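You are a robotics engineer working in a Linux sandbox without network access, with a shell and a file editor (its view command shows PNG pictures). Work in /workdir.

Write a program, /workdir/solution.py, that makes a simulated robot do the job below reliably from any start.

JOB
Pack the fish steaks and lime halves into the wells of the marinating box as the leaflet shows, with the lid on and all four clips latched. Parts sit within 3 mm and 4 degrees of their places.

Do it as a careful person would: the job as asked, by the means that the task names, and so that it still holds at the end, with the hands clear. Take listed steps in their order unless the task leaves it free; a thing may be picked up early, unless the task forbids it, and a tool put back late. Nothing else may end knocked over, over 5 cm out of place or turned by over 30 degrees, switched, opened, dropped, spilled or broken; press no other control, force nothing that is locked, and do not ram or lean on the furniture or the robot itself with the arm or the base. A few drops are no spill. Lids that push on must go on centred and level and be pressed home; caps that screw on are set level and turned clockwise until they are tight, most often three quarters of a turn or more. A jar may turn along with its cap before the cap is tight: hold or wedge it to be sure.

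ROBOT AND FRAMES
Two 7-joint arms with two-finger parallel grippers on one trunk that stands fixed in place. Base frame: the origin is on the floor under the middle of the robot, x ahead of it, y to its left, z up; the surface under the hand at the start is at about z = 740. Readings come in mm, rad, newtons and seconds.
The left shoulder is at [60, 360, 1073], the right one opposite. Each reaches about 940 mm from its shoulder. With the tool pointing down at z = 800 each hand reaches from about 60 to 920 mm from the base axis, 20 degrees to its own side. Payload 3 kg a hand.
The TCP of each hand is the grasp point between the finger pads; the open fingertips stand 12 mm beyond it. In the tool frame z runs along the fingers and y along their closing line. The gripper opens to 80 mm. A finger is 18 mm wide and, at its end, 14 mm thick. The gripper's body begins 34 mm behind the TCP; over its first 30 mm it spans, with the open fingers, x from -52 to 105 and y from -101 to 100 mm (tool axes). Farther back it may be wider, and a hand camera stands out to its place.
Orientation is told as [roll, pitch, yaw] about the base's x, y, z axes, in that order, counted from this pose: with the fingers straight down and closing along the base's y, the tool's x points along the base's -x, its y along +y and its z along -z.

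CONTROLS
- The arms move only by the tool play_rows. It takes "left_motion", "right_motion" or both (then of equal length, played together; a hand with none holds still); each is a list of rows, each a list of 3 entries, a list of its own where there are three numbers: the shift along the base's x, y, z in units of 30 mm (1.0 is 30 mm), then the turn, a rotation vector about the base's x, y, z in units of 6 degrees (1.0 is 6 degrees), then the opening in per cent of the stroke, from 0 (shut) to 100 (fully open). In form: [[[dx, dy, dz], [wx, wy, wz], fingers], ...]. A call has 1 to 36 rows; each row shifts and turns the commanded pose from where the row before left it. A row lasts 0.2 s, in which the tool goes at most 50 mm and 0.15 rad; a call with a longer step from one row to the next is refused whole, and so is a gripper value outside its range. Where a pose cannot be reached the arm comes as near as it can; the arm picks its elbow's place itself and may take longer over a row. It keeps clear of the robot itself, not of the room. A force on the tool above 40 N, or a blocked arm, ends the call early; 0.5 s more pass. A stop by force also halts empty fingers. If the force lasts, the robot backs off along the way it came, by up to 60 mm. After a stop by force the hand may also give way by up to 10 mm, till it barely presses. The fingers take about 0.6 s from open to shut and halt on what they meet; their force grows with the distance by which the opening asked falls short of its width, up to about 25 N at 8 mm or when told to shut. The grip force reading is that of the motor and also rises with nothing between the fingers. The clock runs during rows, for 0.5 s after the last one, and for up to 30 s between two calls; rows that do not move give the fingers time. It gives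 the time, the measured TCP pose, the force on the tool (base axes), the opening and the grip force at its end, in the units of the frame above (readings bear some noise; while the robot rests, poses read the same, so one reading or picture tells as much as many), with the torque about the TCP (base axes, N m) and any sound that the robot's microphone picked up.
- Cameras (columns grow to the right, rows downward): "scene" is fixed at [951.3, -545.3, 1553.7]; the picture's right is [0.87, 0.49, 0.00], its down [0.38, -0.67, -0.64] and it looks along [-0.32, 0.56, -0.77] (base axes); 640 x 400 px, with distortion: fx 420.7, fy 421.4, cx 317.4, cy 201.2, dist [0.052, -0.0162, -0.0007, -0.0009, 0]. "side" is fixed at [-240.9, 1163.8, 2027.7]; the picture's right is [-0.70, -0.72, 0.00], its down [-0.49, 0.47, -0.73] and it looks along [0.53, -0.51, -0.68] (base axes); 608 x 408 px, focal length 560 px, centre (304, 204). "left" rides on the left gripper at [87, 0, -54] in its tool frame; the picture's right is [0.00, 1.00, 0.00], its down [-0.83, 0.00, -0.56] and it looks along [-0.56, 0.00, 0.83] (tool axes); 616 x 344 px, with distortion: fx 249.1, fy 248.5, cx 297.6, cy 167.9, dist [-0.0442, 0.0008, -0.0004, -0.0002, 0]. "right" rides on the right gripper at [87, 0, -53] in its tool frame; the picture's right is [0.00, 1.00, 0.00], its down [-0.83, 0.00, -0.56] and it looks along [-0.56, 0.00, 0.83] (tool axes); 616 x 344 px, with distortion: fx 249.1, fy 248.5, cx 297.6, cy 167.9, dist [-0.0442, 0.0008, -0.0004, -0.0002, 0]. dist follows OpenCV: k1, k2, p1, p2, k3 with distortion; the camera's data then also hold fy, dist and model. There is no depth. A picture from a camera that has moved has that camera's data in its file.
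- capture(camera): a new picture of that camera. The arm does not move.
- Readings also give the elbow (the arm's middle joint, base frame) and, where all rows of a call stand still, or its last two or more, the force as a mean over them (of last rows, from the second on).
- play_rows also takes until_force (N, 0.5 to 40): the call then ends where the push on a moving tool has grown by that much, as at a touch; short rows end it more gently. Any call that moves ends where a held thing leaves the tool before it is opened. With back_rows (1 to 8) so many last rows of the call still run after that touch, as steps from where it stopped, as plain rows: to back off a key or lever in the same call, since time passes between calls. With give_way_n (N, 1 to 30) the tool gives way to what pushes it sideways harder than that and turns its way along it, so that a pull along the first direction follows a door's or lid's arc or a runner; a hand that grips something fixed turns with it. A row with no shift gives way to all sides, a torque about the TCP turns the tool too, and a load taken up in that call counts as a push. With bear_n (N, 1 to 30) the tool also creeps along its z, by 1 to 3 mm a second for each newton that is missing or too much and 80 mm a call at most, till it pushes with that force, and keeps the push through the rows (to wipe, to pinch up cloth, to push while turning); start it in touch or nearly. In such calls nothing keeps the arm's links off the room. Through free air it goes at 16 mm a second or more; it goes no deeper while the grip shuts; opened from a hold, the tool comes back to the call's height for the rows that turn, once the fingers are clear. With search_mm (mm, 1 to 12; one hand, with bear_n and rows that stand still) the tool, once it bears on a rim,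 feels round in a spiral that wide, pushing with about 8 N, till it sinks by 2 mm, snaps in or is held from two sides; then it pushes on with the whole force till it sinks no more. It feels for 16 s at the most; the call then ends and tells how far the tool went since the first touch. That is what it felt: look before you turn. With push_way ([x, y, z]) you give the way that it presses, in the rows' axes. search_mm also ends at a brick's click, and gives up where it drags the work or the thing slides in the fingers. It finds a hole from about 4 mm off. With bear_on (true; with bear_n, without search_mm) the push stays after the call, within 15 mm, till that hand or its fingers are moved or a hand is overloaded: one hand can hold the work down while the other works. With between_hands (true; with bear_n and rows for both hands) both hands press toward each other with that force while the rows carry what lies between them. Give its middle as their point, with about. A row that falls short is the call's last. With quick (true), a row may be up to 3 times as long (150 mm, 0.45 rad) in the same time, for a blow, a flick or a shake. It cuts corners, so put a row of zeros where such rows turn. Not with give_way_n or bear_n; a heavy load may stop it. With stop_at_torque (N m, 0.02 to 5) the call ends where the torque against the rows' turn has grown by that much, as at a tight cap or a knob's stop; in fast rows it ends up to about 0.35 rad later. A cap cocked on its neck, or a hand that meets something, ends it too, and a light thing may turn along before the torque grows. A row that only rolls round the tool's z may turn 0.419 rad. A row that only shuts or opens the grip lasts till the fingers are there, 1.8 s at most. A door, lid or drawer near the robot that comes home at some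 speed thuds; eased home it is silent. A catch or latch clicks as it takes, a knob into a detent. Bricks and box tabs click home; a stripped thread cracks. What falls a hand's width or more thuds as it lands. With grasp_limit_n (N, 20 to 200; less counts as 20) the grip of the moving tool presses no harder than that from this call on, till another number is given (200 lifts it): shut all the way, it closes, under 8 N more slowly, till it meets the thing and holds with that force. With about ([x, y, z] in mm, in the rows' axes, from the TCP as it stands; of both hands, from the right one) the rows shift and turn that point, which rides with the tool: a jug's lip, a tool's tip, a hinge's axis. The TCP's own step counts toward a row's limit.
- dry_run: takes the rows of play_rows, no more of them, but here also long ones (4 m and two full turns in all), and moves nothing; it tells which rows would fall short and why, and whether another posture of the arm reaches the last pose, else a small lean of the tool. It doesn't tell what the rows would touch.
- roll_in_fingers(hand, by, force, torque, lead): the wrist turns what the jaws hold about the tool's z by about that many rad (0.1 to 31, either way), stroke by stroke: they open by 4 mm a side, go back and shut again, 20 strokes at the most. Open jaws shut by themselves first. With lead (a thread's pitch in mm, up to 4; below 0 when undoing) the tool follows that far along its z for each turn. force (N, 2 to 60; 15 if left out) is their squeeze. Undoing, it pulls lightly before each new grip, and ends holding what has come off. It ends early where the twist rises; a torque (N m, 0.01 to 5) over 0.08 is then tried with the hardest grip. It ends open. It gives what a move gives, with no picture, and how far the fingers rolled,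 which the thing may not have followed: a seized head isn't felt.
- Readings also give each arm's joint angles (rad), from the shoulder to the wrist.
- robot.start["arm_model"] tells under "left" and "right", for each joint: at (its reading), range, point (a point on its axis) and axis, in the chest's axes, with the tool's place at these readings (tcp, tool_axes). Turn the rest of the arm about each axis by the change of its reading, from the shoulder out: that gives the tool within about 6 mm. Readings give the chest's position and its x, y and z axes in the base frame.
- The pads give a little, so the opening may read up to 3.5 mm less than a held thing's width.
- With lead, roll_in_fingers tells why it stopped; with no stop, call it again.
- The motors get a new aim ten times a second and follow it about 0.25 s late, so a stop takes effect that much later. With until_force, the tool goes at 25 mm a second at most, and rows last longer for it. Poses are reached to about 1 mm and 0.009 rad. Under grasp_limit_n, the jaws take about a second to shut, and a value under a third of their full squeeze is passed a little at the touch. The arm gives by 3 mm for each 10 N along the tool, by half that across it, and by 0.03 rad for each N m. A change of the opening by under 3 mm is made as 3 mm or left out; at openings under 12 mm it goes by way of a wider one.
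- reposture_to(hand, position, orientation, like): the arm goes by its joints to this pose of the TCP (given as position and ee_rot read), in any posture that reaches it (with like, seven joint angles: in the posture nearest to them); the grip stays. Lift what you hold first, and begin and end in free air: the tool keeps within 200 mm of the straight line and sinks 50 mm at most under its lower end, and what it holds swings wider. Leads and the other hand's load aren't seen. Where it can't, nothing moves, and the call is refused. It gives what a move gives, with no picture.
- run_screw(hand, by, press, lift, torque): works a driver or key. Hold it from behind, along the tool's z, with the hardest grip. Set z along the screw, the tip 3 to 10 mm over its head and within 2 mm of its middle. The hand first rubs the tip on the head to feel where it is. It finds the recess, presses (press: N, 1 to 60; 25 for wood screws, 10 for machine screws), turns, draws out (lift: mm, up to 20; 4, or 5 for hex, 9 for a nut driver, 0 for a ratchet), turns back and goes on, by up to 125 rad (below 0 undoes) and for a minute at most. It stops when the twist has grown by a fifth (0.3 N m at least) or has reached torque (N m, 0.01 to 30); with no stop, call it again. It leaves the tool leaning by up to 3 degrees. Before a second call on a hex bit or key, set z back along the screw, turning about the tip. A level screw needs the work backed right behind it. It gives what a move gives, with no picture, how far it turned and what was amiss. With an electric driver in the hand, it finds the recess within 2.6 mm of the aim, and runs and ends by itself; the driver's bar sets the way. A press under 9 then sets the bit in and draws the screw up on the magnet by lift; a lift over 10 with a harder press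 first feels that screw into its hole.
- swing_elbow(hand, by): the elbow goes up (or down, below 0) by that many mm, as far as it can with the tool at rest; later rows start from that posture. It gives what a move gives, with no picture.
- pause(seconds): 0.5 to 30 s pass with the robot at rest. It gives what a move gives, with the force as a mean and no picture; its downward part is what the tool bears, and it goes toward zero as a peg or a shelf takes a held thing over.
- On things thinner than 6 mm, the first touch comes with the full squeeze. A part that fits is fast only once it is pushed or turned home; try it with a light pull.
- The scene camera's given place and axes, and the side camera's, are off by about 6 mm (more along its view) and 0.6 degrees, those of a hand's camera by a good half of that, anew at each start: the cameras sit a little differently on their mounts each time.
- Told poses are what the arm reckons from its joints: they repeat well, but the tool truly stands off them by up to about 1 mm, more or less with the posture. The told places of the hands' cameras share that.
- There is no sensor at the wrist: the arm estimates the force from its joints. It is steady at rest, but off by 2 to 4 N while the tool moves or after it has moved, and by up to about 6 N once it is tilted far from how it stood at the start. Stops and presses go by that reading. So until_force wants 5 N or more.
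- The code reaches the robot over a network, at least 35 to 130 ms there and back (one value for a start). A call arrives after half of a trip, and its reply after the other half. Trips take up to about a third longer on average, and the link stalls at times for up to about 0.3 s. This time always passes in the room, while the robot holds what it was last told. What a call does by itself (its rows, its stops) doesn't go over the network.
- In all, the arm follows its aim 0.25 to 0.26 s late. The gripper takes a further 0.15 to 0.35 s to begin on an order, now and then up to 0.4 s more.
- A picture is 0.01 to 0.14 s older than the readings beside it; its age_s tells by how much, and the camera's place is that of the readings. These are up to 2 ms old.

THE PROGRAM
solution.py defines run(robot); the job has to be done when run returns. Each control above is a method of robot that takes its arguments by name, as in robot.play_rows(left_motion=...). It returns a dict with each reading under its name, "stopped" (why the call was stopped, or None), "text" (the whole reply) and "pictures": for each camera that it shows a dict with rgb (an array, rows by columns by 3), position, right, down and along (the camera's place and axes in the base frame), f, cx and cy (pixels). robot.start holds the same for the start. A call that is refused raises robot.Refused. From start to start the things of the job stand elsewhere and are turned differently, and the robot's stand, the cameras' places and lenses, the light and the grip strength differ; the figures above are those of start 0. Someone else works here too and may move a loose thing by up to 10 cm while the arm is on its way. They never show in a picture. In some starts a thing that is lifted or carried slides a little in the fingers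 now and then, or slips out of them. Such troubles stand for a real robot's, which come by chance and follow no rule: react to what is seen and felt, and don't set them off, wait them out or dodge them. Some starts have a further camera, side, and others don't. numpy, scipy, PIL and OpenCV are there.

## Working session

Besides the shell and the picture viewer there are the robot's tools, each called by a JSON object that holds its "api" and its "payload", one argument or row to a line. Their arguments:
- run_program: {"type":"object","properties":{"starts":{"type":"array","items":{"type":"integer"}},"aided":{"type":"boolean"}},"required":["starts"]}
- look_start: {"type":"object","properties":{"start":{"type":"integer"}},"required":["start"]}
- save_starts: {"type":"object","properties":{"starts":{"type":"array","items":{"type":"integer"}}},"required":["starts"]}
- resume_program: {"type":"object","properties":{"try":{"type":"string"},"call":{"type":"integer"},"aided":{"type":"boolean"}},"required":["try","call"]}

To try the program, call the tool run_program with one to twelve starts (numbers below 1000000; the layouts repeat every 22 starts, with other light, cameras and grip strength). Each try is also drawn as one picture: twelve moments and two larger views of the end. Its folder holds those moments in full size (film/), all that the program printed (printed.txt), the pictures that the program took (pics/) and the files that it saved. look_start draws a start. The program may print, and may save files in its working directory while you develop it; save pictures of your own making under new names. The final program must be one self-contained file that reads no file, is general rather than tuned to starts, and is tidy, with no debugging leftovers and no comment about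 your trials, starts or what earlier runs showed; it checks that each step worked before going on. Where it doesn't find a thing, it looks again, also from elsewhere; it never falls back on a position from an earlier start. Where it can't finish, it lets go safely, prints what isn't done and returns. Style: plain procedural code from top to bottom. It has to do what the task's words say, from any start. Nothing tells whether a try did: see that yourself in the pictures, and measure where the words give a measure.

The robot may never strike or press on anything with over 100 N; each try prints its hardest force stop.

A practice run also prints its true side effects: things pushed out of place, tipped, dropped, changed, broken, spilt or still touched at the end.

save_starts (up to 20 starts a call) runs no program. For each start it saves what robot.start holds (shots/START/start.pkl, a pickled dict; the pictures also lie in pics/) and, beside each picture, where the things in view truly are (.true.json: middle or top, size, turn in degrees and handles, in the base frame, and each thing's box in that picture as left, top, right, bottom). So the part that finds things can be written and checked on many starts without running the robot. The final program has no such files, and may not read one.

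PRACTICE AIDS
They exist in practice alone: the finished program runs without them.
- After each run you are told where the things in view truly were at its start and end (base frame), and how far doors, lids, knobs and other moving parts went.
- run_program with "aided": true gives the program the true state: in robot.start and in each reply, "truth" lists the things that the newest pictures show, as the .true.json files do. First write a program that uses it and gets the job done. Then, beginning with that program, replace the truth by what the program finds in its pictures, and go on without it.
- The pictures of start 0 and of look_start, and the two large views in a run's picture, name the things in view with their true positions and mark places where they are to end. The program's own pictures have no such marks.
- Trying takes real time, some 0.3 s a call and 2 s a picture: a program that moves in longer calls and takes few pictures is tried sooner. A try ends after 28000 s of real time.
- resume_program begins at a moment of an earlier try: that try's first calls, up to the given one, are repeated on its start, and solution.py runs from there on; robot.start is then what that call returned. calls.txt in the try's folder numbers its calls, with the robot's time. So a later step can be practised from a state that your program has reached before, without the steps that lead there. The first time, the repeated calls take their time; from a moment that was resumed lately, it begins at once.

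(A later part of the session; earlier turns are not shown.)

View /workdir/tmp/a.png

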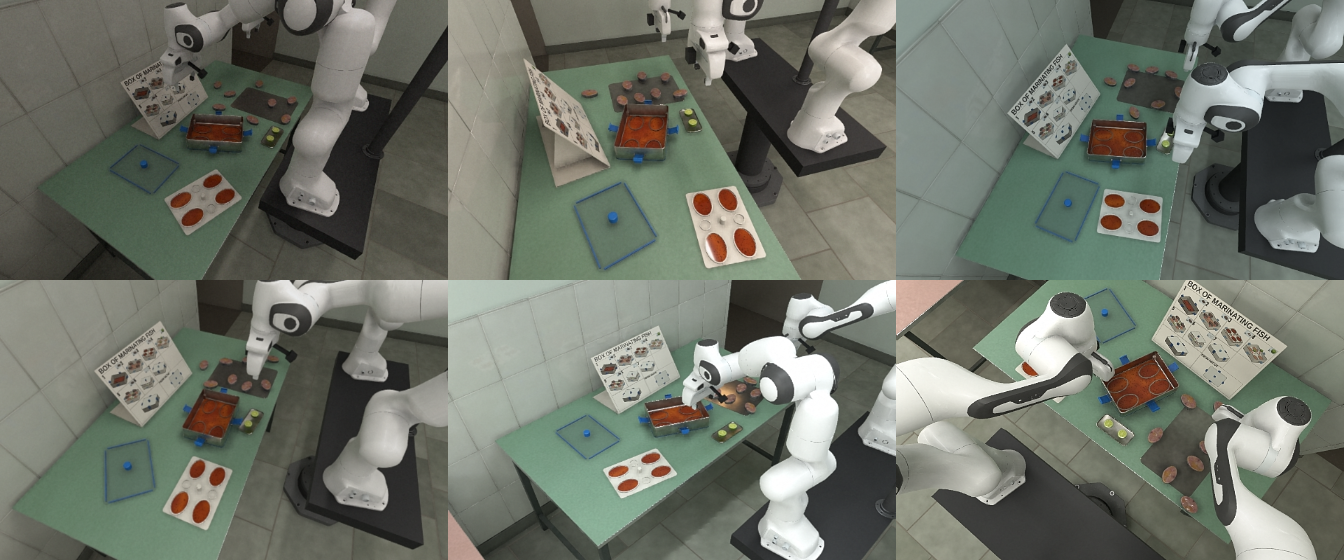

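```bash
cd /workdir && wc -l src/*.py && cat src/a_geometry.py src/c_motion.py
```

```text
  144 src/a_geometry.py
  350 src/b_vision.py
  182 src/c_motion.py
  162 src/d_seeing.py
  542 src/e_job.py
 1380 total
"""Pack the marinating box in the leaflet's order: four steaks, the deck, two lime halves,
four more steaks, the lid, the four clips.

The left hand does the packing; the right hand fetches steaks that the left cannot reach.
Things are found with the hand cameras, by colour first and then by fitting their edges.

A pose is [x, y, z, yaw, tilt about x, tilt about y] in mm and degrees. A thing's origin is the
middle of its underside and its x runs along its length. A hand's origin is its TCP, with z up
along the fingers, y along the closing line and x pointing away from the camera.
"""
import itertools

import cv2
import numpy as np
from scipy.optimize import differential_evolution, minimize

TABLE = 740.0
BOX_FLOOR, DECK_SEAT, DECK_FLOOR, LID_SEAT, RIM = 6.0, 32.0, 36.0, 60.0, 66.0  # heights in the box
RIM_HALF = np.array([126.5, 91.5])
WELLS = [(73.0, 43.0), (73.0, -43.0), (-73.0, 43.0), (-73.0, -43.0)]
LIME_WELLS = [(0.0, 55.0), (0.0, -55.0)]
CLIPS = [(0, 133.0), (180, 133.0), (90, 98.0), (270, 98.0)]  # bearing and distance of each hinge
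HINGE_HEIGHT, CLIP_OPEN, CLIP_WIDTH = 33.0, 70.0, 32.0
PLATES = ("deck", "lid")

STATE = {}  # the robot, its last reply, and each hand's aim, opening and camera calibration
THINGS = []  # one dict for each thing: kind, pose, packed


# ---------------------------------------------------------------- geometry

def make_pose(x, y, z, yaw=0.0, tilt=(0.0, 0.0)):
    return np.array([x, y, z, yaw, *tilt], float)


def unit(degrees):
    return np.array([np.cos(np.radians(degrees)), np.sin(np.radians(degrees))])


def bearing(vector):
    return np.degrees(np.arctan2(vector[1], vector[0]))


def wrap(degrees, period=360.0):
    return (degrees + period / 2) % period - period / 2


def apart(a, b):
    return np.hypot(a[0] - b[0], a[1] - b[1])


def raised(pose, by):
    return pose + make_pose(0, 0, by)


def same_way_round(pose, other):
    return make_pose(*pose[:3], other[3] + wrap(pose[3] - other[3], 180), pose[4:])


def lean(toward, degrees):
    """The tilt that leans a top toward the given bearing."""
    return degrees * unit(toward + 90)


def rotation(vector):
    return cv2.Rodrigues(np.radians(np.array(vector, float)))[0]


def turn_of(matrix):
    return np.degrees(cv2.Rodrigues(np.ascontiguousarray(matrix))[0].ravel())


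def frame(pose):
    matrix = np.eye(4)
    matrix[:3, :3] = rotation([pose[4], pose[5], 0]) @ rotation([0, 0, pose[3]])
    matrix[:3, 3] = pose[:3]
    return matrix


def pose_of(matrix, yaw_near=0.0):
    up = matrix[:3, 2]
    tilt = lean(bearing(up), np.degrees(np.arctan2(np.hypot(up[0], up[1]), up[2])))
    yaw = bearing(rotation([*-tilt, 0]) @ matrix[:3, 0])
    return make_pose(*matrix[:3, 3], yaw_near + wrap(yaw - yaw_near), tilt)


def compose(outer, inner):
    return pose_of(frame(outer) @ frame(inner), outer[3] + inner[3])


def inverse(pose):
    return pose_of(np.linalg.inv(frame(pose)), -pose[3])


def to_world(pose, points):
    return np.asarray(points, float) @ frame(pose)[:3, :3].T + pose[:3]


def to_local(pose, points):
    return (np.asarray(points, float) - pose[:3]) @ frame(pose)[:3, :3]


def at_height(points, z):
    return np.concatenate([points, np.full(points.shape[:-1] + (1,), float(z))], -1)


def oval(a, b, count, middle=(0, 0), power=2.0):
    """Points round an oval, and their outward normals; a power under 2 makes it more pointed."""
    circle = unit((np.arange(count) + 0.5) * 360 / count).T
    points = circle / np.linalg.norm(circle, power, axis=1, keepdims=True) * (a, b) + middle
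    normals = circle / (a, b)
    return points, normals / np.linalg.norm(normals, axis=1, keepdims=True)


def rectangle(a, b, corner, spacing):
    """Points along a rectangle's sides, short of its corners, and their outward normals."""
    points, normals = [], []
    for angle, out, half in ((0, a, b), (90, b, a), (180, a, b), (270, b, a)):
        for along in np.linspace(corner - half, half - corner, int(2 * half / spacing)):
            points.append(out * unit(angle) + along * unit(angle + 90))
            normals.append(unit(angle))
    return np.array(points), np.array(normals)


def clip_point(clip, angle, along, out=0.0, across=0.0):
    """A point on a clip that stands open by angle, in the box's frame."""
    side, distance = clip
    cos, sin = unit(angle)
    flat = (distance + along * sin + out * cos) * unit(side) + across * unit(side + 90)
    return np.array([*flat, HINGE_HEIGHT + along * cos - out * sin])


def things_of(kind, packed=None):
    return [t for t in THINGS if t["kind"] == kind and packed in (None, t["packed"])]


def the(kind):
    return things_of(kind)[0]


def box_parts():
    return [t for t in THINGS if t["packed"] or t["kind"] == "box"]


# ---------------------------------------------------------------- moving

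YAW_MIDDLE = {"left": -47.0, "right": 47.0}  # of the wrist's range, counted from the arm's bearing
PARKED = {"left": make_pose(400, 540, 1020), "right": make_pose(380, -440, 1020)}
HAND_PARTS = [(-22, 22, 102, 34), (-33, 33, 102, 58), (22, 53, 16, 43), (-117, -22, 16, 46),
              (-92, 92, 92, 110)]  # from x, to x, half width and underside
HAND_CORNERS = [(x, y, under) for *ends, half, under in HAND_PARTS for x in ends for y in (-half, half)]


class Trouble(Exception):
    """A step did not work."""


def reading(hand, name):
    return np.array(STATE["reply"][f"{hand}_{name}"], float)


def turned_into_range(hand, pose):
    middle = bearing(pose[:3] - STATE["shoulder"][hand]) + YAW_MIDDLE[hand]
    return make_pose(*pose[:3], middle + wrap(pose[3] - middle), pose[4:])


def hand_pose(hand):
    roll, pitch, yaw = np.degrees(reading(hand, "ee_rot"))
    matrix = frame(make_pose(*reading(hand, "position"), yaw))
    matrix[:3, :3] = matrix[:3, :3] @ rotation([0, pitch, 0]) @ rotation([roll, 0, 0])
    return turned_into_range(hand, pose_of(matrix))


def steps_along(path, shift, turn):
    """Poses along a path, at most shift mm and turn degrees apart."""
    steps = [path[0]]
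    for start, end in zip(path, path[1:]):
        lengths = np.linalg.norm((end - start).reshape(2, 3), axis=1) / (shift, turn)
        steps += list(np.linspace(start, end, int(lengths.max()) + 2)[1:])
    return steps


def rows_of(hand, steps):
    return [[((b - a)[:3] / 30).tolist(), (turn_of(frame(b)[:3, :3] @ frame(a)[:3, :3].T) / 6).tolist(),
             float(STATE["opening"][hand] / 0.8)] for a, b in zip(steps, steps[1:])]


def play(hand, path, pace=35, rest=1, **options):
    """Move along a path at pace mm a row. Tells whether the hand went through without a stop."""
    rows = rows_of(hand, steps_along([STATE["aim"][hand], *path] + path[-1:] * rest, pace, 8))
    for first in range(0, len(rows), 36):
        reply = STATE["robot"].play_rows(**{hand + "_motion": rows[first:first + 36]}, **options)
        STATE["reply"] = reply
        if reply["stopped"]:
            break
    astray = reply["stopped"] or abs(hand_pose(hand) - path[-1]).max() > 12
    STATE["aim"][hand] = hand_pose(hand) if astray else path[-1]
    return not reply["stopped"]


def move(hand, path, pace=35, **options):
    if not play(hand, path, pace, **options):
        raise Trouble(f"the {hand} hand was stopped on its way: {STATE['reply']['stopped']}")


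def trim(hand, goal):
    """Go straight to a pose in free air, and take out what the hand still stands off it."""
    goal = turned_into_range(hand, goal)
    for allowed in (0.5, 0.5, 1, 2.5):
        STATE["aim"][hand] = hand_pose(hand)
        if abs(hand_pose(hand) - goal).max() < allowed:
            return
        move(hand, [goal], 10)
    STATE["beyond"].append(goal)
    raise Trouble(f"the {hand} arm falls short of its aim")


def fingers(hand, opening):
    STATE["opening"][hand] = opening
    play(hand, [STATE["aim"][hand]], rest=4)


def rise(hand, pace=20):
    aim = STATE["aim"][hand]
    move(hand, [raised(aim, max(cruise_height() - aim[2], 0))], pace)


def cruise_height():
    return TABLE + RIM + (58 if things_of("lid", packed=True) else 38)


def travel(hand, goal, opening=None):
    """Go to a pose by a clear way, with the other hand parked."""
    other = "right" if hand == "left" else "left"
    if apart(STATE["aim"][other], PARKED[other]) > 30 and goal is not PARKED[hand]:
        travel(other, PARKED[other])
    path = route(hand, turned_into_range(hand, goal))
    if path is None:
        raise Trouble(f"the {hand} hand finds no clear way")
    if opening is not None:
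        STATE["opening"][hand] = opening
    move(hand, path, 30 if STATE["held"] else 45, rest=2)


def park(hands):
    for hand in hands:
        travel(hand, PARKED[hand], 80)


# ---------------------------------------------------------------- what a hand can get at

def in_reach(hand, pose, spare=0.0):
    shoulder, up = STATE["shoulder"][hand], frame(pose)[:3, 2]
    flange = pose[:3] + 207 * up - shoulder
    along = flange @ up
    stretch = np.hypot(np.sqrt(flange @ flange - along ** 2) - 88, along)
    twist = pose[3] - bearing(flange) - YAW_MIDDLE[hand]
    return (stretch < 710 - spare and np.hypot(*flange[:2]) > 230 + spare and abs(twist) < 148 - spare
            and abs(pose[1] - shoulder[1]) < 570 - spare
            and not any((abs(pose - missed) < (20, 20, 80, 25, 4, 4)).all() for missed in STATE["beyond"]))


def nearer_hand(pose):
    return "left" if pose[1] > -60 else "right"


def top_points(thing):
    """Points on the upper side of a thing."""
    kind = thing["kind"]
    if kind == "leaflet":
        points = [[(z / 2, y, z) for y in np.linspace(-215, 215, 22) for z in range(0, 271, 15)]]
    elif kind == "box":
        points = [at_height(rectangle(*RIM_HALF + 2, 0, 8)[0], RIM),
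                  [clip_point(clip, angle, 40, out, across) for clip, angle in STATE["clips"].items()
                   for out in (-10, 0, 10) for across in (-17, -6, 6, 17)]]
    elif kind in ("deck", "lid"):
        points = [at_height(rectangle(129 - k, 94 - k, 0, 14)[0], 9) for k in (0, 30, 60)] + [[(0, 0, 32)]]
    else:
        a, b, top = {"steak": (38, 24, 18), "lime": (18, 18, 20), "dish": (55, 55, 0)}[kind]
        points = [at_height(oval(a / k, b / k, 24 // k)[0], top) for k in (1, 3)]
    return to_world(thing["pose"], np.vstack(points))


def obstacles(but=()):
    """Points on all things but the given ones."""
    return np.vstack([np.zeros((1, 3))] + [top_points(t) for t in THINGS if not any(t is b for b in but)])


def clearance(pose, opening, points):
    """The least gap between the hand and the points, or between its body and the table."""
    x, y, z = to_local(pose, points).T
    gaps = [np.max([x0 - x, x - x1, abs(y) - half, under - z], 0) for x0, x1, half, under in HAND_PARTS]
    gaps += [np.max([abs(x) - 11, abs(y) - opening / 2 - 14 - (z + 12) / 4, -12 - z], 0)]
    return min(np.min(gaps), to_world(pose, HAND_CORNERS)[:, 2].min() - TABLE - 4)


def route(hand, goal):
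    """Poses that lead up, across and down to the goal, in reach and clear of the leaflet."""
    aim = STATE["aim"][hand]
    if abs(goal - aim)[[0, 1, 3, 4, 5]].max() < 12:
        return [goal]
    up, over = [raised(pose, max(cruise_height() - pose[2], 0)) for pose in (aim, goal)]
    leaflet = obstacles(but=[t for t in THINGS if t["kind"] != "leaflet"])
    for back in (0, 50, 100, 160):
        inward = [pose - make_pose(*back * unit(bearing(pose[:3] - STATE["shoulder"][hand]) / 2), 0)
                  for pose in (up, over)]
        steps = steps_along([up, *inward, over], 30, 12)
        gaps = [clearance(step, 80, leaflet) for step in steps]
        if min(gaps) >= min(30, gaps[0] - 1, gaps[-1] - 1) and all(in_reach(hand, step, -6) for step in steps):
            return [up, *inward, over, goal]
    return None


def choose(hand, options, but=(), margin=4.0):
    """The poses of the cheapest (cost, poses, opening) option at which the hand is in reach and touches nothing."""
    points, aim = obstacles(but), STATE["aim"][hand]
    ranked = []
    for cost, poses, opening in options:
        poses = [pose + turned_into_range(hand, poses[0]) - poses[0] for pose in poses]
        ranked.append((cost + abs(poses[0][3] - aim[3]) / 60, poses, opening))
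    for _, poses, opening in sorted(ranked, key=lambda option: option[0]):
        if all(in_reach(hand, pose) and clearance(pose, opening, points) > margin for pose in poses):
            return poses
    return None
```

```bash
cd /workdir && cat src/e_job.py
```

```text
# ---------------------------------------------------------------- picking up and putting down

GRIPS = {  # the TCP's height over the underside, the width, and the room left beside it on the way down
    "steak": (19.5, 47.6, 12), "lime": (20.0, 35.0, 12), "deck": (22.0, 18.0, 16), "lid": (26.0, 28.0, 16)}
PLAIN = [(0, 0, 0, 0)]  # skew, pitch and roll of the hand on a thing, and how much higher it stays
PITCHED = list(itertools.product(range(-90, 90, 15), range(-20, 46, 5), [0], [0]))
SHALLOW = [(skew, pitch, *rest) for skew in range(-90, 90, 10) for pitch in range(-20, 41, 10)
           for rest in ((5, 2.5), (-5, 2.5), (0, 3), (0, 5))]
WAYS_TO_GRASP = [(hand, slants) for slants in (PLAIN, PITCHED, SHALLOW) for hand in ("left", "right")]


def width_across(thing, pose):
    """A thing's width along the closing line of a hand at pose."""
    width = GRIPS[thing["kind"]][1]
    return np.hypot(*unit(pose[3] - thing["pose"][3]) * (width, 74 if thing["kind"] == "steak" else width))


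def opening_for(thing, pose):
    return min(width_across(thing, pose) + GRIPS[thing["kind"]][2], 80)


def plan_grasp(hand, thing, slants, margin=3.0, but=()):
    """A pose at which the hand can grasp a thing, or None."""
    options = []
    for (skew, pitch, roll, higher), turn in itertools.product(slants, (0, 180)):
        round_and_plain = thing["kind"] != "steak" and slants is PLAIN
        for side in skew + turn + np.arange(0, 180, 15 if round_and_plain else 180):
            tilt = lean(side, pitch) + lean(side + 90, roll)
            grasp = compose(thing["pose"], make_pose(0, 0, GRIPS[thing["kind"]][0] + higher, side, tilt))
            opening = opening_for(thing, grasp)
            options.append((opening + abs(pitch) / 3 + abs(roll) + 3 * higher, [grasp], opening))
    chosen = choose(hand, options, [thing, *but], margin)
    return chosen and chosen[0]


def squeeze():
    """Shut the fingers: firmly on the deck and the lid, just enough on food."""
    held = STATE["held"]
    asked = 0 if held["kind"] in PLATES else held["width"] - 1.6
    fingers(held["hand"], asked)
    for _ in range(6):
        force = reading(held["hand"], "finger_force")
        if held["kind"] in PLATES or 4 < force < 12:
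            break
        if not STATE["reply"]["stopped"]:
            asked += min((force - 5.5) / 2, 1.5)
        fingers(held["hand"], min(reading(held["hand"], "opening") + 7, 80))
        fingers(held["hand"], asked)


def confirm(hand, thing):
    """Look down on a loose thing and fit its pose. Gives the view, or None if the thing is not there."""
    view = look_down_on(hand, thing["pose"], 260 if thing["kind"] in PLATES else 195)
    if any(t is thing for t in find(thing["kind"], [view], thing["pose"], 130)) and refine(thing, [view]):
        return view
    thing["lost"] = True
    return None


def line_up(hand, thing, slants):
    """Measure a thing from above and from close by. Gives the pose to grasp it, or None if it has moved."""
    above = confirm(hand, thing)
    grasp = above and plan_grasp(hand, thing, slants, margin=2)
    if grasp is None:
        return None
    if thing["kind"] == "lime":
        thing["pose"][3] = grasp[3]
    travel(hand, raised(grasp, 26), opening_for(thing, grasp))
    close, seen = look(hand), dict(thing)
    if not refine(seen, [close]) or abs(seen["pose"] - thing["pose"]).max() > 6:
        thing["lost"] = True
        return None
    hold = compose(inverse(thing["pose"]), grasp)
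    refine(thing, [above, close], LEVEL)
    if thing["kind"] in FACES:
        thing["face"] = marks_of(above, thing["kind"], thing["pose"])
    return compose(thing["pose"], hold)


def pick(hand, thing, grasp):
    """Grasp a thing and lift it, level, to where it clears everything."""
    kind = thing["kind"]
    over = raised(compose(grasp, make_pose(0, 0, 12)), 12)
    travel(hand, over, opening_for(thing, grasp))
    trim(hand, over)
    play(hand, [grasp], 4, until_force=7)
    if hand_pose(hand)[2] > grasp[2] + 4:
        thing["lost"] = True
        raise Trouble(f"the fingers met something on the way to the {kind}")
    forget([thing])
    STATE["held"] = held = dict(thing, hand=hand, width=width_across(thing, grasp) - 1, origin=thing["pose"])
    squeeze()
    held["grip"] = compose(inverse(hand_pose(hand)), thing["pose"])
    check_hold()
    if kind in FACES:
        held["marks"] = marks_of(look(hand), kind, thing["pose"])
    level = compose(make_pose(*thing["pose"][:4]), inverse(held["grip"]))
    move(hand, [raised(grasp, 8), raised(level, max(cruise_height() - level[2], 12))], 15)
    check_hold()


def still_held():
    held = STATE["held"]
    return reading(held["hand"], "finger_force") > 2 and reading(held["hand"], "opening") > held["width"] - 7


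def check_hold():
    if not still_held():
        raise Trouble(f"the {STATE['held']['kind']} slipped out of the fingers")


def gap_around(thing, points):
    return np.linalg.norm(points[:, None, :2] - top_points(thing)[:, :2], axis=2).min()


def better_places(thing, ways, turns):
    """The thing at free places where it can be grasped in one of these ways, the nearest first."""
    grid = np.mgrid[200:960:20, -340:800:20].reshape(2, -1).T
    points = obstacles([thing])
    for place in sorted(grid, key=lambda place: apart(place, thing["pose"])):
        for (hand, slants), turn in itertools.product(ways, turns):
            if not in_reach(hand, make_pose(*place, TABLE + 20, YAW_MIDDLE[hand]), 15):
                continue
            there = dict(thing, pose=make_pose(*place, thing["pose"][2], thing["pose"][3] + turn))
            corners = cv2.convexHull(top_points(there)[:, :2].astype(np.float32))[:, 0]
            if (all(cv2.pointPolygonTest(STATE["table"], corner, False) > 0 for corner in corners)
                    and gap_around(there, points) > (4 if in_box(there["pose"]) else 20)
                    and plan_grasp(hand, there, slants, 3 if in_box(there["pose"]) else 12, [thing]) is not None):
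                yield there


def put_aside():
    """Put the held thing down on the table where the left hand can grasp it plainly, or else where it lay."""
    held = STATE["held"]
    hand, kind = held["hand"], held["kind"]
    opening = min(held["width"] + GRIPS[kind][2], 80)
    below = compose(STATE["aim"][hand], held["grip"])
    lying = {"kind": kind, "pose": make_pose(*below[:2], TABLE, below[3]), "packed": False}
    places = better_places(lying, WAYS_TO_GRASP[:1], (0, 30, -30, 60, -60, 90, -90))
    for thing in itertools.chain(places, [dict(lying, pose=held["origin"])]):
        chosen = choose(hand, [(0, [compose(thing["pose"], inverse(held["grip"]))], opening)])
        if chosen and not in_box(thing["pose"]):
            travel(hand, raised(chosen[0], 27))
            check_hold()
            play(hand, chosen, 4, until_force=7)
            THINGS.append(thing)
            return release(hand, opening)
    raise Trouble(f"there is no free place for the {kind}")


def release(hand, opening):
    fingers(hand, opening)
    STATE["held"] = None
    rise(hand)


def slide(hand, path, opening, pace):
    """Rest the fingertips on a thing's top at the start of a path, and take it along that path."""
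    travel(hand, raised(path[0], 60), opening)
    trim(hand, raised(path[0], 12))
    if play(hand, [raised(path[0], -6)], 0.8, until_force=5):
        raise Trouble("the fingertips felt nothing to slide")
    depth = hand_pose(hand)[2] - path[0][2] - 2.5
    play(hand, [raised(pose, depth) for pose in path], pace, rest=2)
    rise(hand, 10)


def slide_free(thing):
    """Slide a thing that no hand can grasp to a place where one can."""
    hand = min(PARKED, key=lambda hand: apart(STATE["shoulder"][hand], thing["pose"]))
    if not (thing.get("askew") or confirm(hand, thing)):
        return
    toward, points = bearing(STATE["shoulder"][hand] - thing["pose"][:3]), obstacles([thing])
    inset, top = (66, 9) if thing["kind"] in PLATES else (0, FACES[thing["kind"]][2])
    touch = to_world(thing["pose"], [*inset * unit(toward - thing["pose"][3]), top + 13])
    for there in better_places(thing, WAYS_TO_GRASP[2:] if in_box(thing["pose"]) else WAYS_TO_GRASP[2:4], [0]):
        shifts = np.linspace(0, make_pose(*(there["pose"] - thing["pose"])[:3]), 8)
        gaps = [gap_around(dict(thing, pose=thing["pose"] + shift), points) for shift in shifts]
        options = [(slant, shifts + raised(make_pose(*touch, toward + turn, lean(toward, slant)), slant / 10), 0)
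                   for slant in range(0, 46, 5) for turn in range(0, 360, 30)]
        path = min(gaps) >= min(gaps[0], 10) and choose(hand, options, [thing], 2)
        if path:
            thing.update(pose=there["pose"], lost=True)
            return slide(hand, path, 0, 5)
    raise Trouble(f"the {thing['kind']} lies out of reach")


def loose(kind):
    """The loose things of a kind in the order in which to take them, after looking for any that are lost."""
    for thing in [t for t in things_of(kind) if t.get("lost")]:
        if len(things_of(kind)) > COUNT[kind]:
            forget([thing])
        else:
            search(thing)
    if not things_of(kind, packed=False):
        survey()
    things = sorted(things_of(kind, packed=False), key=lambda t: apart(t["pose"], STATE["shoulder"]["left"]))
    if not things:
        raise Trouble(f"no loose {kind} is to be seen")
    return [t for t in things if t.get("askew")] or things


# ---------------------------------------------------------------- packing

def place_of(seat):
    """The pose at which a seat's part belongs. Parts on the deck split the deck's play in the box."""
    holders = [the("box")["pose"]]
    if seat["kind"] in FACES:
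        holders += [raised(deck["pose"], -DECK_SEAT) for deck in things_of("deck", packed=True)]
    return compose(np.mean(holders, 0), seat["pose"])


def part_at(seat, packed=None):
    """The part that is known to lie in a seat, or None."""
    for thing in things_of(seat["kind"], packed):
        if not thing.get("lost") and (abs(thing["pose"] - place_of(seat))[:3] < (9, 9, 2.5)).all():
            return thing
    return None


def fetch(seats):
    """Get a part for one of these free seats into the left hand, by way of a better place where need be.

    Ends with an empty hand where a part has fallen into one of the seats by itself.
    """
    kind = seats[0]["kind"]
    for _ in range(8):
        things = loose(kind)
        if any(part_at(seat) for seat in seats):
            return
        ways = [(hand, thing, slants) for hand, slants in WAYS_TO_GRASP for thing in things]
        way = next((way for way in ways if plan_grasp(*way) is not None), None)
        if way is None:
            slide_free(things[0])
            continue
        hand, thing, slants = way
        direct = hand == "left" and slants is PLAIN and not thing.get("askew")
        if direct and kind in PLATES:
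            measure_box()
        grasp = plan_grasp(*way) if thing.get("askew") else line_up(*way)
        if grasp is not None:
            pick(hand, thing, grasp)
            if direct:
                return
            put_aside()
    raise Trouble(f"no {kind} could be picked up")


def setting_pose(seat, posture):
    """The hand's pose at which the held part stands in that posture in its seat."""
    return turned_into_range("left", compose(compose(place_of(seat), posture), inverse(STATE["held"]["grip"])))


def plan_setting(seat):
    """How to set the held part in: with the hand leaning off the wall, and rather with the camera over the box."""
    tilt = lean(-90 * np.sign(seat["pose"][1]), seat["lean"])
    postures = [make_pose(0, 0, 26 * np.sin(np.radians(seat["lean"])), turn, tilt) for turn in (0, 180)]
    poses = [setting_pose(seat, posture) for posture in postures]
    options = [(0 if in_box(compose(pose, make_pose(-87, 0, 0))) else 4, [pose], 60) for pose in poses]
    chosen = choose("left", options, box_parts())
    if chosen is None:
        raise Trouble(f"the place of the {seat['kind']} is out of reach")
    return postures[0 if np.allclose(chosen[0], poses[0]) else 1]


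def check_grip():
    """Measure how the held part sits in the fingers, and give the view."""
    check_hold()
    held, view = STATE["held"], look("left")
    held["pose"] = compose(view["hand_pose"], held["grip"])
    known = "marks" in held and match_marks(held, held["marks"], view, LEVEL)
    if not known and not refine(held, [view], FREE if held["kind"] in PLATES else LEVEL):
        raise Trouble(f"the {held['kind']} sits askew in the fingers")
    held["grip"] = compose(inverse(view["hand_pose"]), held["pose"])
    return view


def hover_over(seat, height):
    """Bring the held part to that height over its seat, and give the hand's pose for setting it in."""
    posture = plan_setting(seat)
    goal = setting_pose(seat, posture)
    travel("left", raised(goal, cruise_height() - goal[2]))
    view = check_grip()
    if seat["kind"] in FACES and not check_box(view):
        raise Trouble("the box is no longer where it was")
    goal = setting_pose(seat, posture)
    trim("left", raised(goal, cruise_height() - goal[2]))
    move("left", [raised(goal, height)], 5, until_force=8)
    check_grip()
    goal = setting_pose(seat, posture)
    trim("left", raised(goal, height))
    return goal


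def leave_in(seat, room):
    THINGS.append({"kind": seat["kind"], "pose": place_of(seat), "packed": False, "face": STATE["held"].get("face")})
    release("left", reading("left", "opening") + room)


def set_in_food(seat):
    goal = hover_over(seat, 10)
    if play("left", [goal], 2, until_force=7):
        trim("left", goal)
    leave_in(seat, 7.5)


def set_in_plate(seat):
    """Lower the deck or the lid into the box and press it home. If the rim tips it, aim toward its low side."""
    aimed, depth = dict(seat), RIM - seat["pose"][2]
    for _ in range(5):
        goal = hover_over(aimed, depth + 7)
        play("left", [raised(goal, depth - 6)], 2, rest=2)
        check_grip()
        tilt = STATE["held"]["pose"][4:]
        if np.hypot(*tilt) < 1.2:
            play("left", [raised(goal, -2)], 3, until_force=8)
            check_hold()
            play("left", [raised(STATE["aim"]["left"], -seat["press"])], 1, rest=3)
            if hand_pose("left")[2] < goal[2] + 2.5:
                play("left", [raised(STATE["aim"]["left"], seat["press"])])
                return leave_in(seat, 14)
        rise("left", 8)
        aimed["pose"] = aimed["pose"] + make_pose(*1.5 * unit(bearing(tilt) - 90 - the("box")["pose"][3]), 0)
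    raise Trouble(f"the {seat['kind']} does not go into the box")


def inspect(part, seat):
    """Measure a part from above. Tells whether it lies in its seat or close to it."""
    kind = part["kind"]
    view = look_down_on("left", place_of(seat), 230 if kind in PLATES else 195 - seat["pose"][2])
    if kind in FACES and not check_box(view):
        raise Trouble("the box is no longer where it was")
    (score, pose), = spot(kind, [view], place_of(seat), 12)
    part["pose"] = same_way_round(pose, place_of(seat))
    if score < 0.4 or not refine(part, [view], FREE if kind in PLATES else LYING):
        return False
    if kind == "steak" and part.get("face") and not match_marks(part, part["face"], view, LYING):
        part["pose"][3] += 180
        match_marks(part, part["face"], view, LYING)
    return True


def nudge(part, place):
    """Slide a steak or a lime half to the middle of its well."""
    opening, turns = (24, (90, -90)) if part["kind"] == "steak" else (0, range(0, 360, 30))
    start = same_way_round(part["pose"], place) if opening else make_pose(*part["pose"][:3], place[3])
    options = []
    for turn, slant in itertools.product(turns, range(-30, 31, 5)):
        touch = compose(make_pose(0, 0, FACES[part["kind"]][2] + abs(slant) / 7, turn, lean(turn, slant)),
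                        make_pose(0, 0, 13))
        options.append((abs(slant), [compose(pose, touch) for pose in (start, place)], opening))
    path = choose("left", options, [part, *box_parts()])
    if path is None:
        raise Trouble(f"the {part['kind']} cannot be reached in its well")
    slide("left", path, opening, 0.6)


def settle(seat):
    """See that the part in a seat sits right, and nudge it till it does."""
    part = part_at(seat)
    for nudges in range(6):
        if not inspect(part, seat):
            break
        x, y, z, yaw, *tilt = compose(inverse(place_of(seat)), same_way_round(part["pose"], place_of(seat)))
        if part["kind"] in PLATES:
            right = np.hypot(x, y) < 4 and z < 3.5 and np.hypot(*tilt) < 1.5
        else:
            right = np.hypot(x, y) < 1.5 + nudges / 5 and (part["kind"] == "lime" or abs(yaw) < 2.2 + nudges / 4)
        if right:
            return part.update(packed=True, pose=compose(place_of(seat), make_pose(x, y, 0, yaw)))
        if part["kind"] in PLATES:
            break
        nudge(part, place_of(seat))
    part.update(packed=False, lost=True)
    raise Trouble(f"the {part['kind']} does not sit in its place")


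def pack(seats):
    """Fill the seats of one layer, and see at the end that all its parts still sit right."""
    set_in = set_in_plate if seats[0]["kind"] in PLATES else set_in_food
    if set_in is set_in_food:
        measure_box()
    while free := [seat for seat in seats if not part_at(seat, packed=True)]:
        fetch(free)
        if STATE["held"]:
            set_in(free[0])
        settle(next(seat for seat in free if part_at(seat)))
    for seat in seats:
        settle(seat)


# ---------------------------------------------------------------- the clips

CLIP_CORNERS = [(41, -9.5), (41, 2.5), (35, 13.2)]  # along and out from the hinge


def clip_angle(clip):
    """How far a clip stands open, by how far its blue reaches out from the box as seen from above."""
    box = the("box")["pose"]
    view = look_down_on("left", to_world(box, clip_point(clip, 0, RIM - HINGE_HEIGHT)), 150)
    outs = np.arange(0, 60, 0.5)
    lines = to_world(box, [[clip_point(clip, 0, 35, out, across) for out in outs] for across in (-7, 0, 7)])
    blue = colour_map([view], "blue", lines).mean(0) > 0.5
    if not blue.any():
        raise Trouble("the clip is not to be seen")
    angles = np.arange(CLIP_OPEN + 1)
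    corners = np.array([[clip_point(clip, angle, *corner) for corner in CLIP_CORNERS] for angle in angles])
    eye = to_local(box, camera_of(view)[0])
    shadows = eye + (corners - eye) * (eye[2] - HINGE_HEIGHT - 35) / (eye[2] - corners[..., 2:])
    reaches = (shadows[..., :2] @ unit(clip[0])).max(1) - clip[1]
    return CLIP_OPEN if outs[blue].max() > reaches[-1] - 3 else angles[np.argmax(reaches > outs[blue].max())]


def clip_path(clip, points, opening):
    """Hand poses through points in the box's frame, leaning as little as the arm's reach allows."""
    box = the("box")["pose"]
    points = to_world(box, points)
    toward = bearing(STATE["shoulder"]["left"] - points[0])
    options = [(slant, [make_pose(*point, box[3] + clip[0] + turn, lean(toward, slant)) for point in points], opening)
               for turn in (0, 180) for slant in range(0, 41, 4)]
    path = choose("left", options, box_parts())
    if path is None:
        raise Trouble("the clip is out of reach")
    return path


def raise_clip(clip, angle):
    """Pinch a clip by its sides and swing it most of the way up."""
    path = clip_path(clip, [clip_point(clip, a, 36) + (0, 0, 3) for a in np.linspace(angle, 20, 8)], 46)
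    travel("left", raised(path[0], 35), 46)
    trim("left", raised(path[0], 25))
    move("left", path[:1], 5, until_force=8)
    fingers("left", CLIP_WIDTH - 3)
    play("left", path[1:], 4, until_force=20)
    release("left", 46)


def push_clip(clip):
    """Push a raised clip home with the shut fingers."""
    before, home = clip_path(clip, [clip_point(clip, 0, 33, out) for out in (52, 24)], 0)
    travel("left", raised(before, 30), 0)
    move("left", [before], 5, until_force=8)
    play("left", [home], 2, rest=2)
    play("left", [before], 8)
    rise("left")


def latch(clips):
    for clip in clips:
        for pushes in itertools.count():
            measure_box()
            angle = STATE["clips"][clip] = clip_angle(clip)
            if angle < 7:
                break
            if pushes == 3:
                raise Trouble("a clip does not latch")
            if angle > 35:
                raise_clip(clip, angle)
            push_clip(clip)


# ---------------------------------------------------------------- the job

def leaflet_steps():
    def seats(kind, places, height, yaw=0, lean=0, press=0):
        return [{"kind": kind, "pose": make_pose(*place, height, yaw), "lean": lean, "press": press}
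                for place in places]

    return [("the lower steaks", pack, seats("steak", WELLS, BOX_FLOOR, lean=8)),
            ("the deck", pack, seats("deck", [(0, 0)], DECK_SEAT, press=1)),
            ("the lime halves", pack, seats("lime", LIME_WELLS, DECK_FLOOR, yaw=90)),
            ("the upper steaks", pack, seats("steak", WELLS, DECK_FLOOR, lean=5)),
            ("the lid", pack, seats("lid", [(0, 0)], LID_SEAT, press=6)),
            ("the clips", latch, CLIPS)]


def begin(robot):
    start = robot.start
    chest, axes = np.array(start["chest position"]), np.array(start["chest axes"])
    THINGS.clear()
    STATE.update(robot=robot, reply=start, held=None, beyond=[], surveys=itertools.count(), gain={}, camera={}, clips=dict.fromkeys(CLIPS, CLIP_OPEN),
                 mount={hand: np.zeros(6) for hand in PARKED}, opening=dict.fromkeys(PARKED, 80),
                 shoulder={hand: chest + start["arm_model"][hand]["point"][0] @ axes for hand in PARKED})
    STATE["aim"] = {hand: hand_pose(hand) for hand in PARKED}


def get_bearings():
    """Find all things and calibrate both hand cameras."""
    for _ in range(4):
        survey()
        if all(len(things_of(kind)) == count for kind, count in COUNT.items()):
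            break
    if not things_of("box") or not things_of("steak"):
        raise Trouble("the box or the steaks are not to be seen")
    THINGS.extend([dict(lime, kind="dish") for lime in things_of("lime")])
    STATE["table"] = cv2.convexHull(obstacles(things_of("leaflet"))[1:, :2].astype(np.float32))
    for hand, kind, heights in (("right", "steak", (180, 260, 180, 260)), ("left", "box", (330, 190) * 3)):
        nearest = sorted(things_of(kind), key=lambda t: apart(t["pose"], STATE["shoulder"][hand] + (480, 0, 0)))
        if not any(calibrate(hand, thing, heights) for thing in (nearest * 3)[:3]):
            raise Trouble(f"the {hand} camera could not be calibrated")


def let_go():
    """Put down what a hand still holds, or note it as lost, and lift the open fingers clear."""
    held = STATE["held"]
    if held and still_held():
        rise(held["hand"], 10)
        put_aside()
    elif held:
        THINGS.append(dict(held, pose=make_pose(*hand_pose(held["hand"])[:2], TABLE), lost=True))
    STATE["held"] = None
    for hand in PARKED:
        if STATE["aim"][hand][2] < cruise_height() - 2:
            release(hand, min(reading(hand, "opening") + 7, 80))


def carry_out(name, work, items):
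    """Do a step, and take it up again after each trouble."""
    for _ in range(4 + len(items)):
        try:
            let_go()
            work(items)
            return print(f"Done: {name}")
        except (Trouble, STATE["robot"].Refused) as trouble:
            print(f"Trouble with {name}: {trouble}")
    raise Trouble(f"too many troubles with {name}")


def run(robot):
    begin(robot)
    steps = leaflet_steps()
    try:
        get_bearings()
        while steps:
            carry_out(*steps[0])
            del steps[0]
    except (Trouble, robot.Refused) as trouble:
        print(f"Giving up: {trouble}. Not done: " + ", ".join(step[0] for step in steps))
    try:
        carry_out("the hands", park, PARKED)
    except Trouble:
        print("Not done: bringing the hands clear")
```

```bash
cd /workdir && cat src/d_seeing.py; cat ed.py mk.sh lg.sh
```

```text
# ---------------------------------------------------------------- finding things

COUNT = {"steak": 8, "lime": 2, "deck": 1, "lid": 1, "box": 1, "leaflet": 1}
STANDS_AT = {"steak": TABLE + 1, "lime": TABLE + 4}  # on the board or beside it, in the dish
LEAST_SCORE = {"steak": 0.62, "lime": 0.5, "deck": 0.45, "lid": 0.36, "box": 0.45, "leaflet": 0.4}
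WORKPLACE = make_pose(600, 180, TABLE)
LOOKOUTS = {"left": [(400, 540), (680, 580), (680, 240), (400, 170)], "right": [(400, -180), (680, -180)]}
LYING = np.array([9, 9, 0, 9, 0, 0])  # how freely a fit may move each number of a pose
LEVEL = np.array([9, 9, 5, 9, 0, 0])
FREE = np.array([9, 9, 5, 9, 4, 4])


def look(hand):
    """A view from a hand's camera, whose place is reckoned from that of the hand."""
    picture, pose = STATE["robot"].capture(camera=hand)["pictures"][hand], hand_pose(hand)
    camera = STATE["camera"].setdefault(hand, to_local(pose, picture["position"]))
    return dict(picture, hand=hand, hand_pose=pose, position=to_world(pose, camera), opening=reading(hand, "opening"))


def look_down_on(hand, pose, height, yaw=None):
    """A view from that height over a pose, as straight from above as the arm allows."""
    options = []
    for turn, slant in itertools.product(range(0, 360, 15), (0, 8, 16, 25, 35, 45)):
        side = STATE["aim"][hand][3] + turn
        back = height * np.tan(np.radians(slant)) * unit(side)
        camera = make_pose(*pose[:2] - back, pose[2] + height, side, lean(side, 25 - slant))
        cost = slant / 3 + (0 if yaw is None else abs(wrap(side - yaw)) / 3)
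        options.append((cost, [compose(camera, make_pose(87, 0, -54))], 80))
    chosen = choose(hand, options, margin=12)
    if chosen is None:
        raise Trouble("the camera cannot be brought over a thing")
    travel(hand, chosen[0], None if STATE["held"] else 80)
    return look(hand)


def refine(thing, views, freedom=LYING):
    """Fit a thing's pose to the views, if they show it near there. Tells whether they do."""
    trial = dict(thing, pose=thing["pose"].copy())
    snap_to_edges(trial, views)
    (matched, shown), = fit([trial], views, freedom)
    if thing["kind"] == "lime":
        trial["pose"][3] = thing["pose"][3]
    if matched < 0.35 or shown < 0.25:
        return False
    thing["pose"] = trial["pose"]
    return True


def in_box(pose):
    return any((abs(to_local(box["pose"], pose[:3])[:2]) < RIM_HALF).all() for box in things_of("box"))


def find(kind, views, around, radius):
    """Note the unpacked things of a kind that the views show around a place, and give them."""
    wanted = COUNT[kind] - len(things_of(kind, packed=True))
    around = make_pose(*around[:2], STANDS_AT.get(kind, TABLE))
    found = []
    for score, pose in spot(kind, views, around, radius, COUNT[kind] + 2):
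        if len(found) == wanted or score < LEAST_SCORE[kind]:
            break
        thing = {"kind": kind, "pose": pose, "packed": False}
        if kind != "box" and in_box(pose):
            continue
        twins = [t for t in things_of(kind, packed=False) if COUNT[kind] == 1 or apart(t["pose"], pose) < 25]
        if twins:
            thing = twins[0]
            thing["pose"] = same_way_round(pose, thing["pose"])
        else:
            THINGS.append(thing)
        found.append(thing)
    return found


def forget(things):
    THINGS[:] = [t for t in THINGS if not any(t is thing for thing in things)]


def survey():
    """Look over the whole table, each time from other places, and note all loose things anew."""
    views, round_ = [], next(STATE["surveys"])
    for hand in ("right", "left"):
        shift, yaw = 45 * min(round_, 1) * unit(130 * round_), 25 * np.sin(2 * round_)
        for place in LOOKOUTS[hand]:
            travel(hand, make_pose(*place + shift, 1045, yaw, lean(yaw, 16)), 80)
            views.append(look(hand))
        STATE["gain"].setdefault(hand, table_gain([view for view in views if view["hand"] == hand]))
    forget([t for t in THINGS if t["kind"] in GRIPS and not t["packed"]])
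    for kind in ("leaflet", "box", "deck", "lid", "lime", "steak"):
        if kind in GRIPS or not things_of(kind):
            find(kind, views, WORKPLACE, 640)


def calibrate(hand, thing, heights):
    """Learn how the camera sits on its mount, from views of a thing from several sides."""
    middle = bearing(thing["pose"][:3] - STATE["shoulder"][hand]) + YAW_MIDDLE[hand]
    views = [look_down_on(hand, thing["pose"], height, middle + turn)
             for height, turn in zip(heights, np.linspace(130, -130, len(heights)))]
    things = find(thing["kind"], views, thing["pose"], 150)
    if things and max(fit(things, views, LYING, (10, 8, 6, 4, 3, 2.5, 2.5), 1))[0] > 0.5:
        return True
    STATE["mount"][hand][:] = 0
    return False


def box_top():
    """What shows of the box from above: the lid or the deck once they are in, else the box itself."""
    return (things_of("box") + things_of("deck", packed=True) + things_of("lid", packed=True))[-1]


def shift_box(before, after):
    """Move the box and all in it as one of its parts has moved."""
    for thing in box_parts():
        thing["pose"] = compose(after, compose(inverse(before), thing["pose"]))


def check_box(view):
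    """Bring the box's pose up to date. Tells whether the view shows it near where it was."""
    seen = dict(box_top())
    if not refine(seen, [view]):
        return False
    shift_box(box_top()["pose"], seen["pose"])
    return True


def measure_box():
    """Find the box anew from above, also where it has been moved."""
    part = (things_of("box") + things_of("lid", packed=True))[-1]
    for height in (280, 340, 400):
        view = look_down_on("left", the("box")["pose"], height)
        (score, pose), = spot(part["kind"], [view], part["pose"], 130)
        if score > LEAST_SCORE[part["kind"]]:
            shift_box(part["pose"], same_way_round(pose, part["pose"]))
            if check_box(view):
                return
    raise Trouble("the box is not to be seen")


def hide(view, things):
    """Blank things out of a view."""
    for thing in things:
        pixels = project(view, np.vstack([top_points(thing), top_points(thing) - (0, 0, 12)]))
        cv2.fillConvexPoly(develop(view)["open"], cv2.convexHull(pixels.astype(np.int32)), 0)


def search(thing):
    """Look from several sides for a thing that has fallen or is gone from its place."""
    kind, hand = thing["kind"], nearer_hand(thing["pose"])
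    forget([thing])
    height = 340 if kind in PLATES else 270
    views = [look_down_on(hand, make_pose(*thing["pose"][:2] + 60 * unit(side), TABLE), height)
             for side in (60, 180, 300)]
    for view in views:
        hide(view, [t for t in things_of(kind) if not t["packed"] or t["pose"][2] > box_top()["pose"][2]])
    for radius in (70, 70, 130, 130, 200):
        score, pose = spot_fallen(kind, views, thing["pose"], radius)
        found = dict(thing, pose=pose, packed=False, lost=False)
        if score > LEAST_SCORE[kind] - 0.1 and refine(found, views, FREE):
            found["askew"] = abs(found["pose"][2] - TABLE - 1) > 3.5 or np.hypot(*found["pose"][4:]) > 7
            return THINGS.append(found)
    survey()


import re
A,B,C,D,J=['/workdir/src/'+x for x in('a_geometry.py','b_vision.py','c_motion.py','d_seeing.py','e_job.py')]
def sub(f,a,b,n=1):
    s=open(f).read(); assert a in s,(f,a); open(f,'w').write(s.replace(a,b,n))
def setdef(f,name,text):
    """replace a top-level def (text may be empty)"""
    s=open(f).read(); m=re.search(r'^def %s\(.*?\n(?=\n\n\S|\n*\Z)'%name,s,re.S|re.M); assert m,name
    if text: s=s[:m.start()]+text.strip('\n')+'\n'+s[m.end():]
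    else: s=s[:m.start()]+s[m.end()+2:]
    open(f,'w').write(s)
#!/bin/sh
cd /workdir
if [ "$1" = final ]; then cat src/*.py > solution.py; else cat src/*.py dev.py $1 > solution.py; fi
python3 -c "import ast;ast.parse(open('/workdir/solution.py').read())" && wc -l solution.py
#!/bin/sh
awk -v a=$2 -v b=$3 '{n=substr($1,2)+0; if(n>=a&&n<=b)print}' /workdir/runs/$1/log.txt | sed 's/  */ /g; s/stopped in row/STOP/; s/the commanded pose.*measur*e*//; s/,//g' | cut -c1-${4:-210}
```

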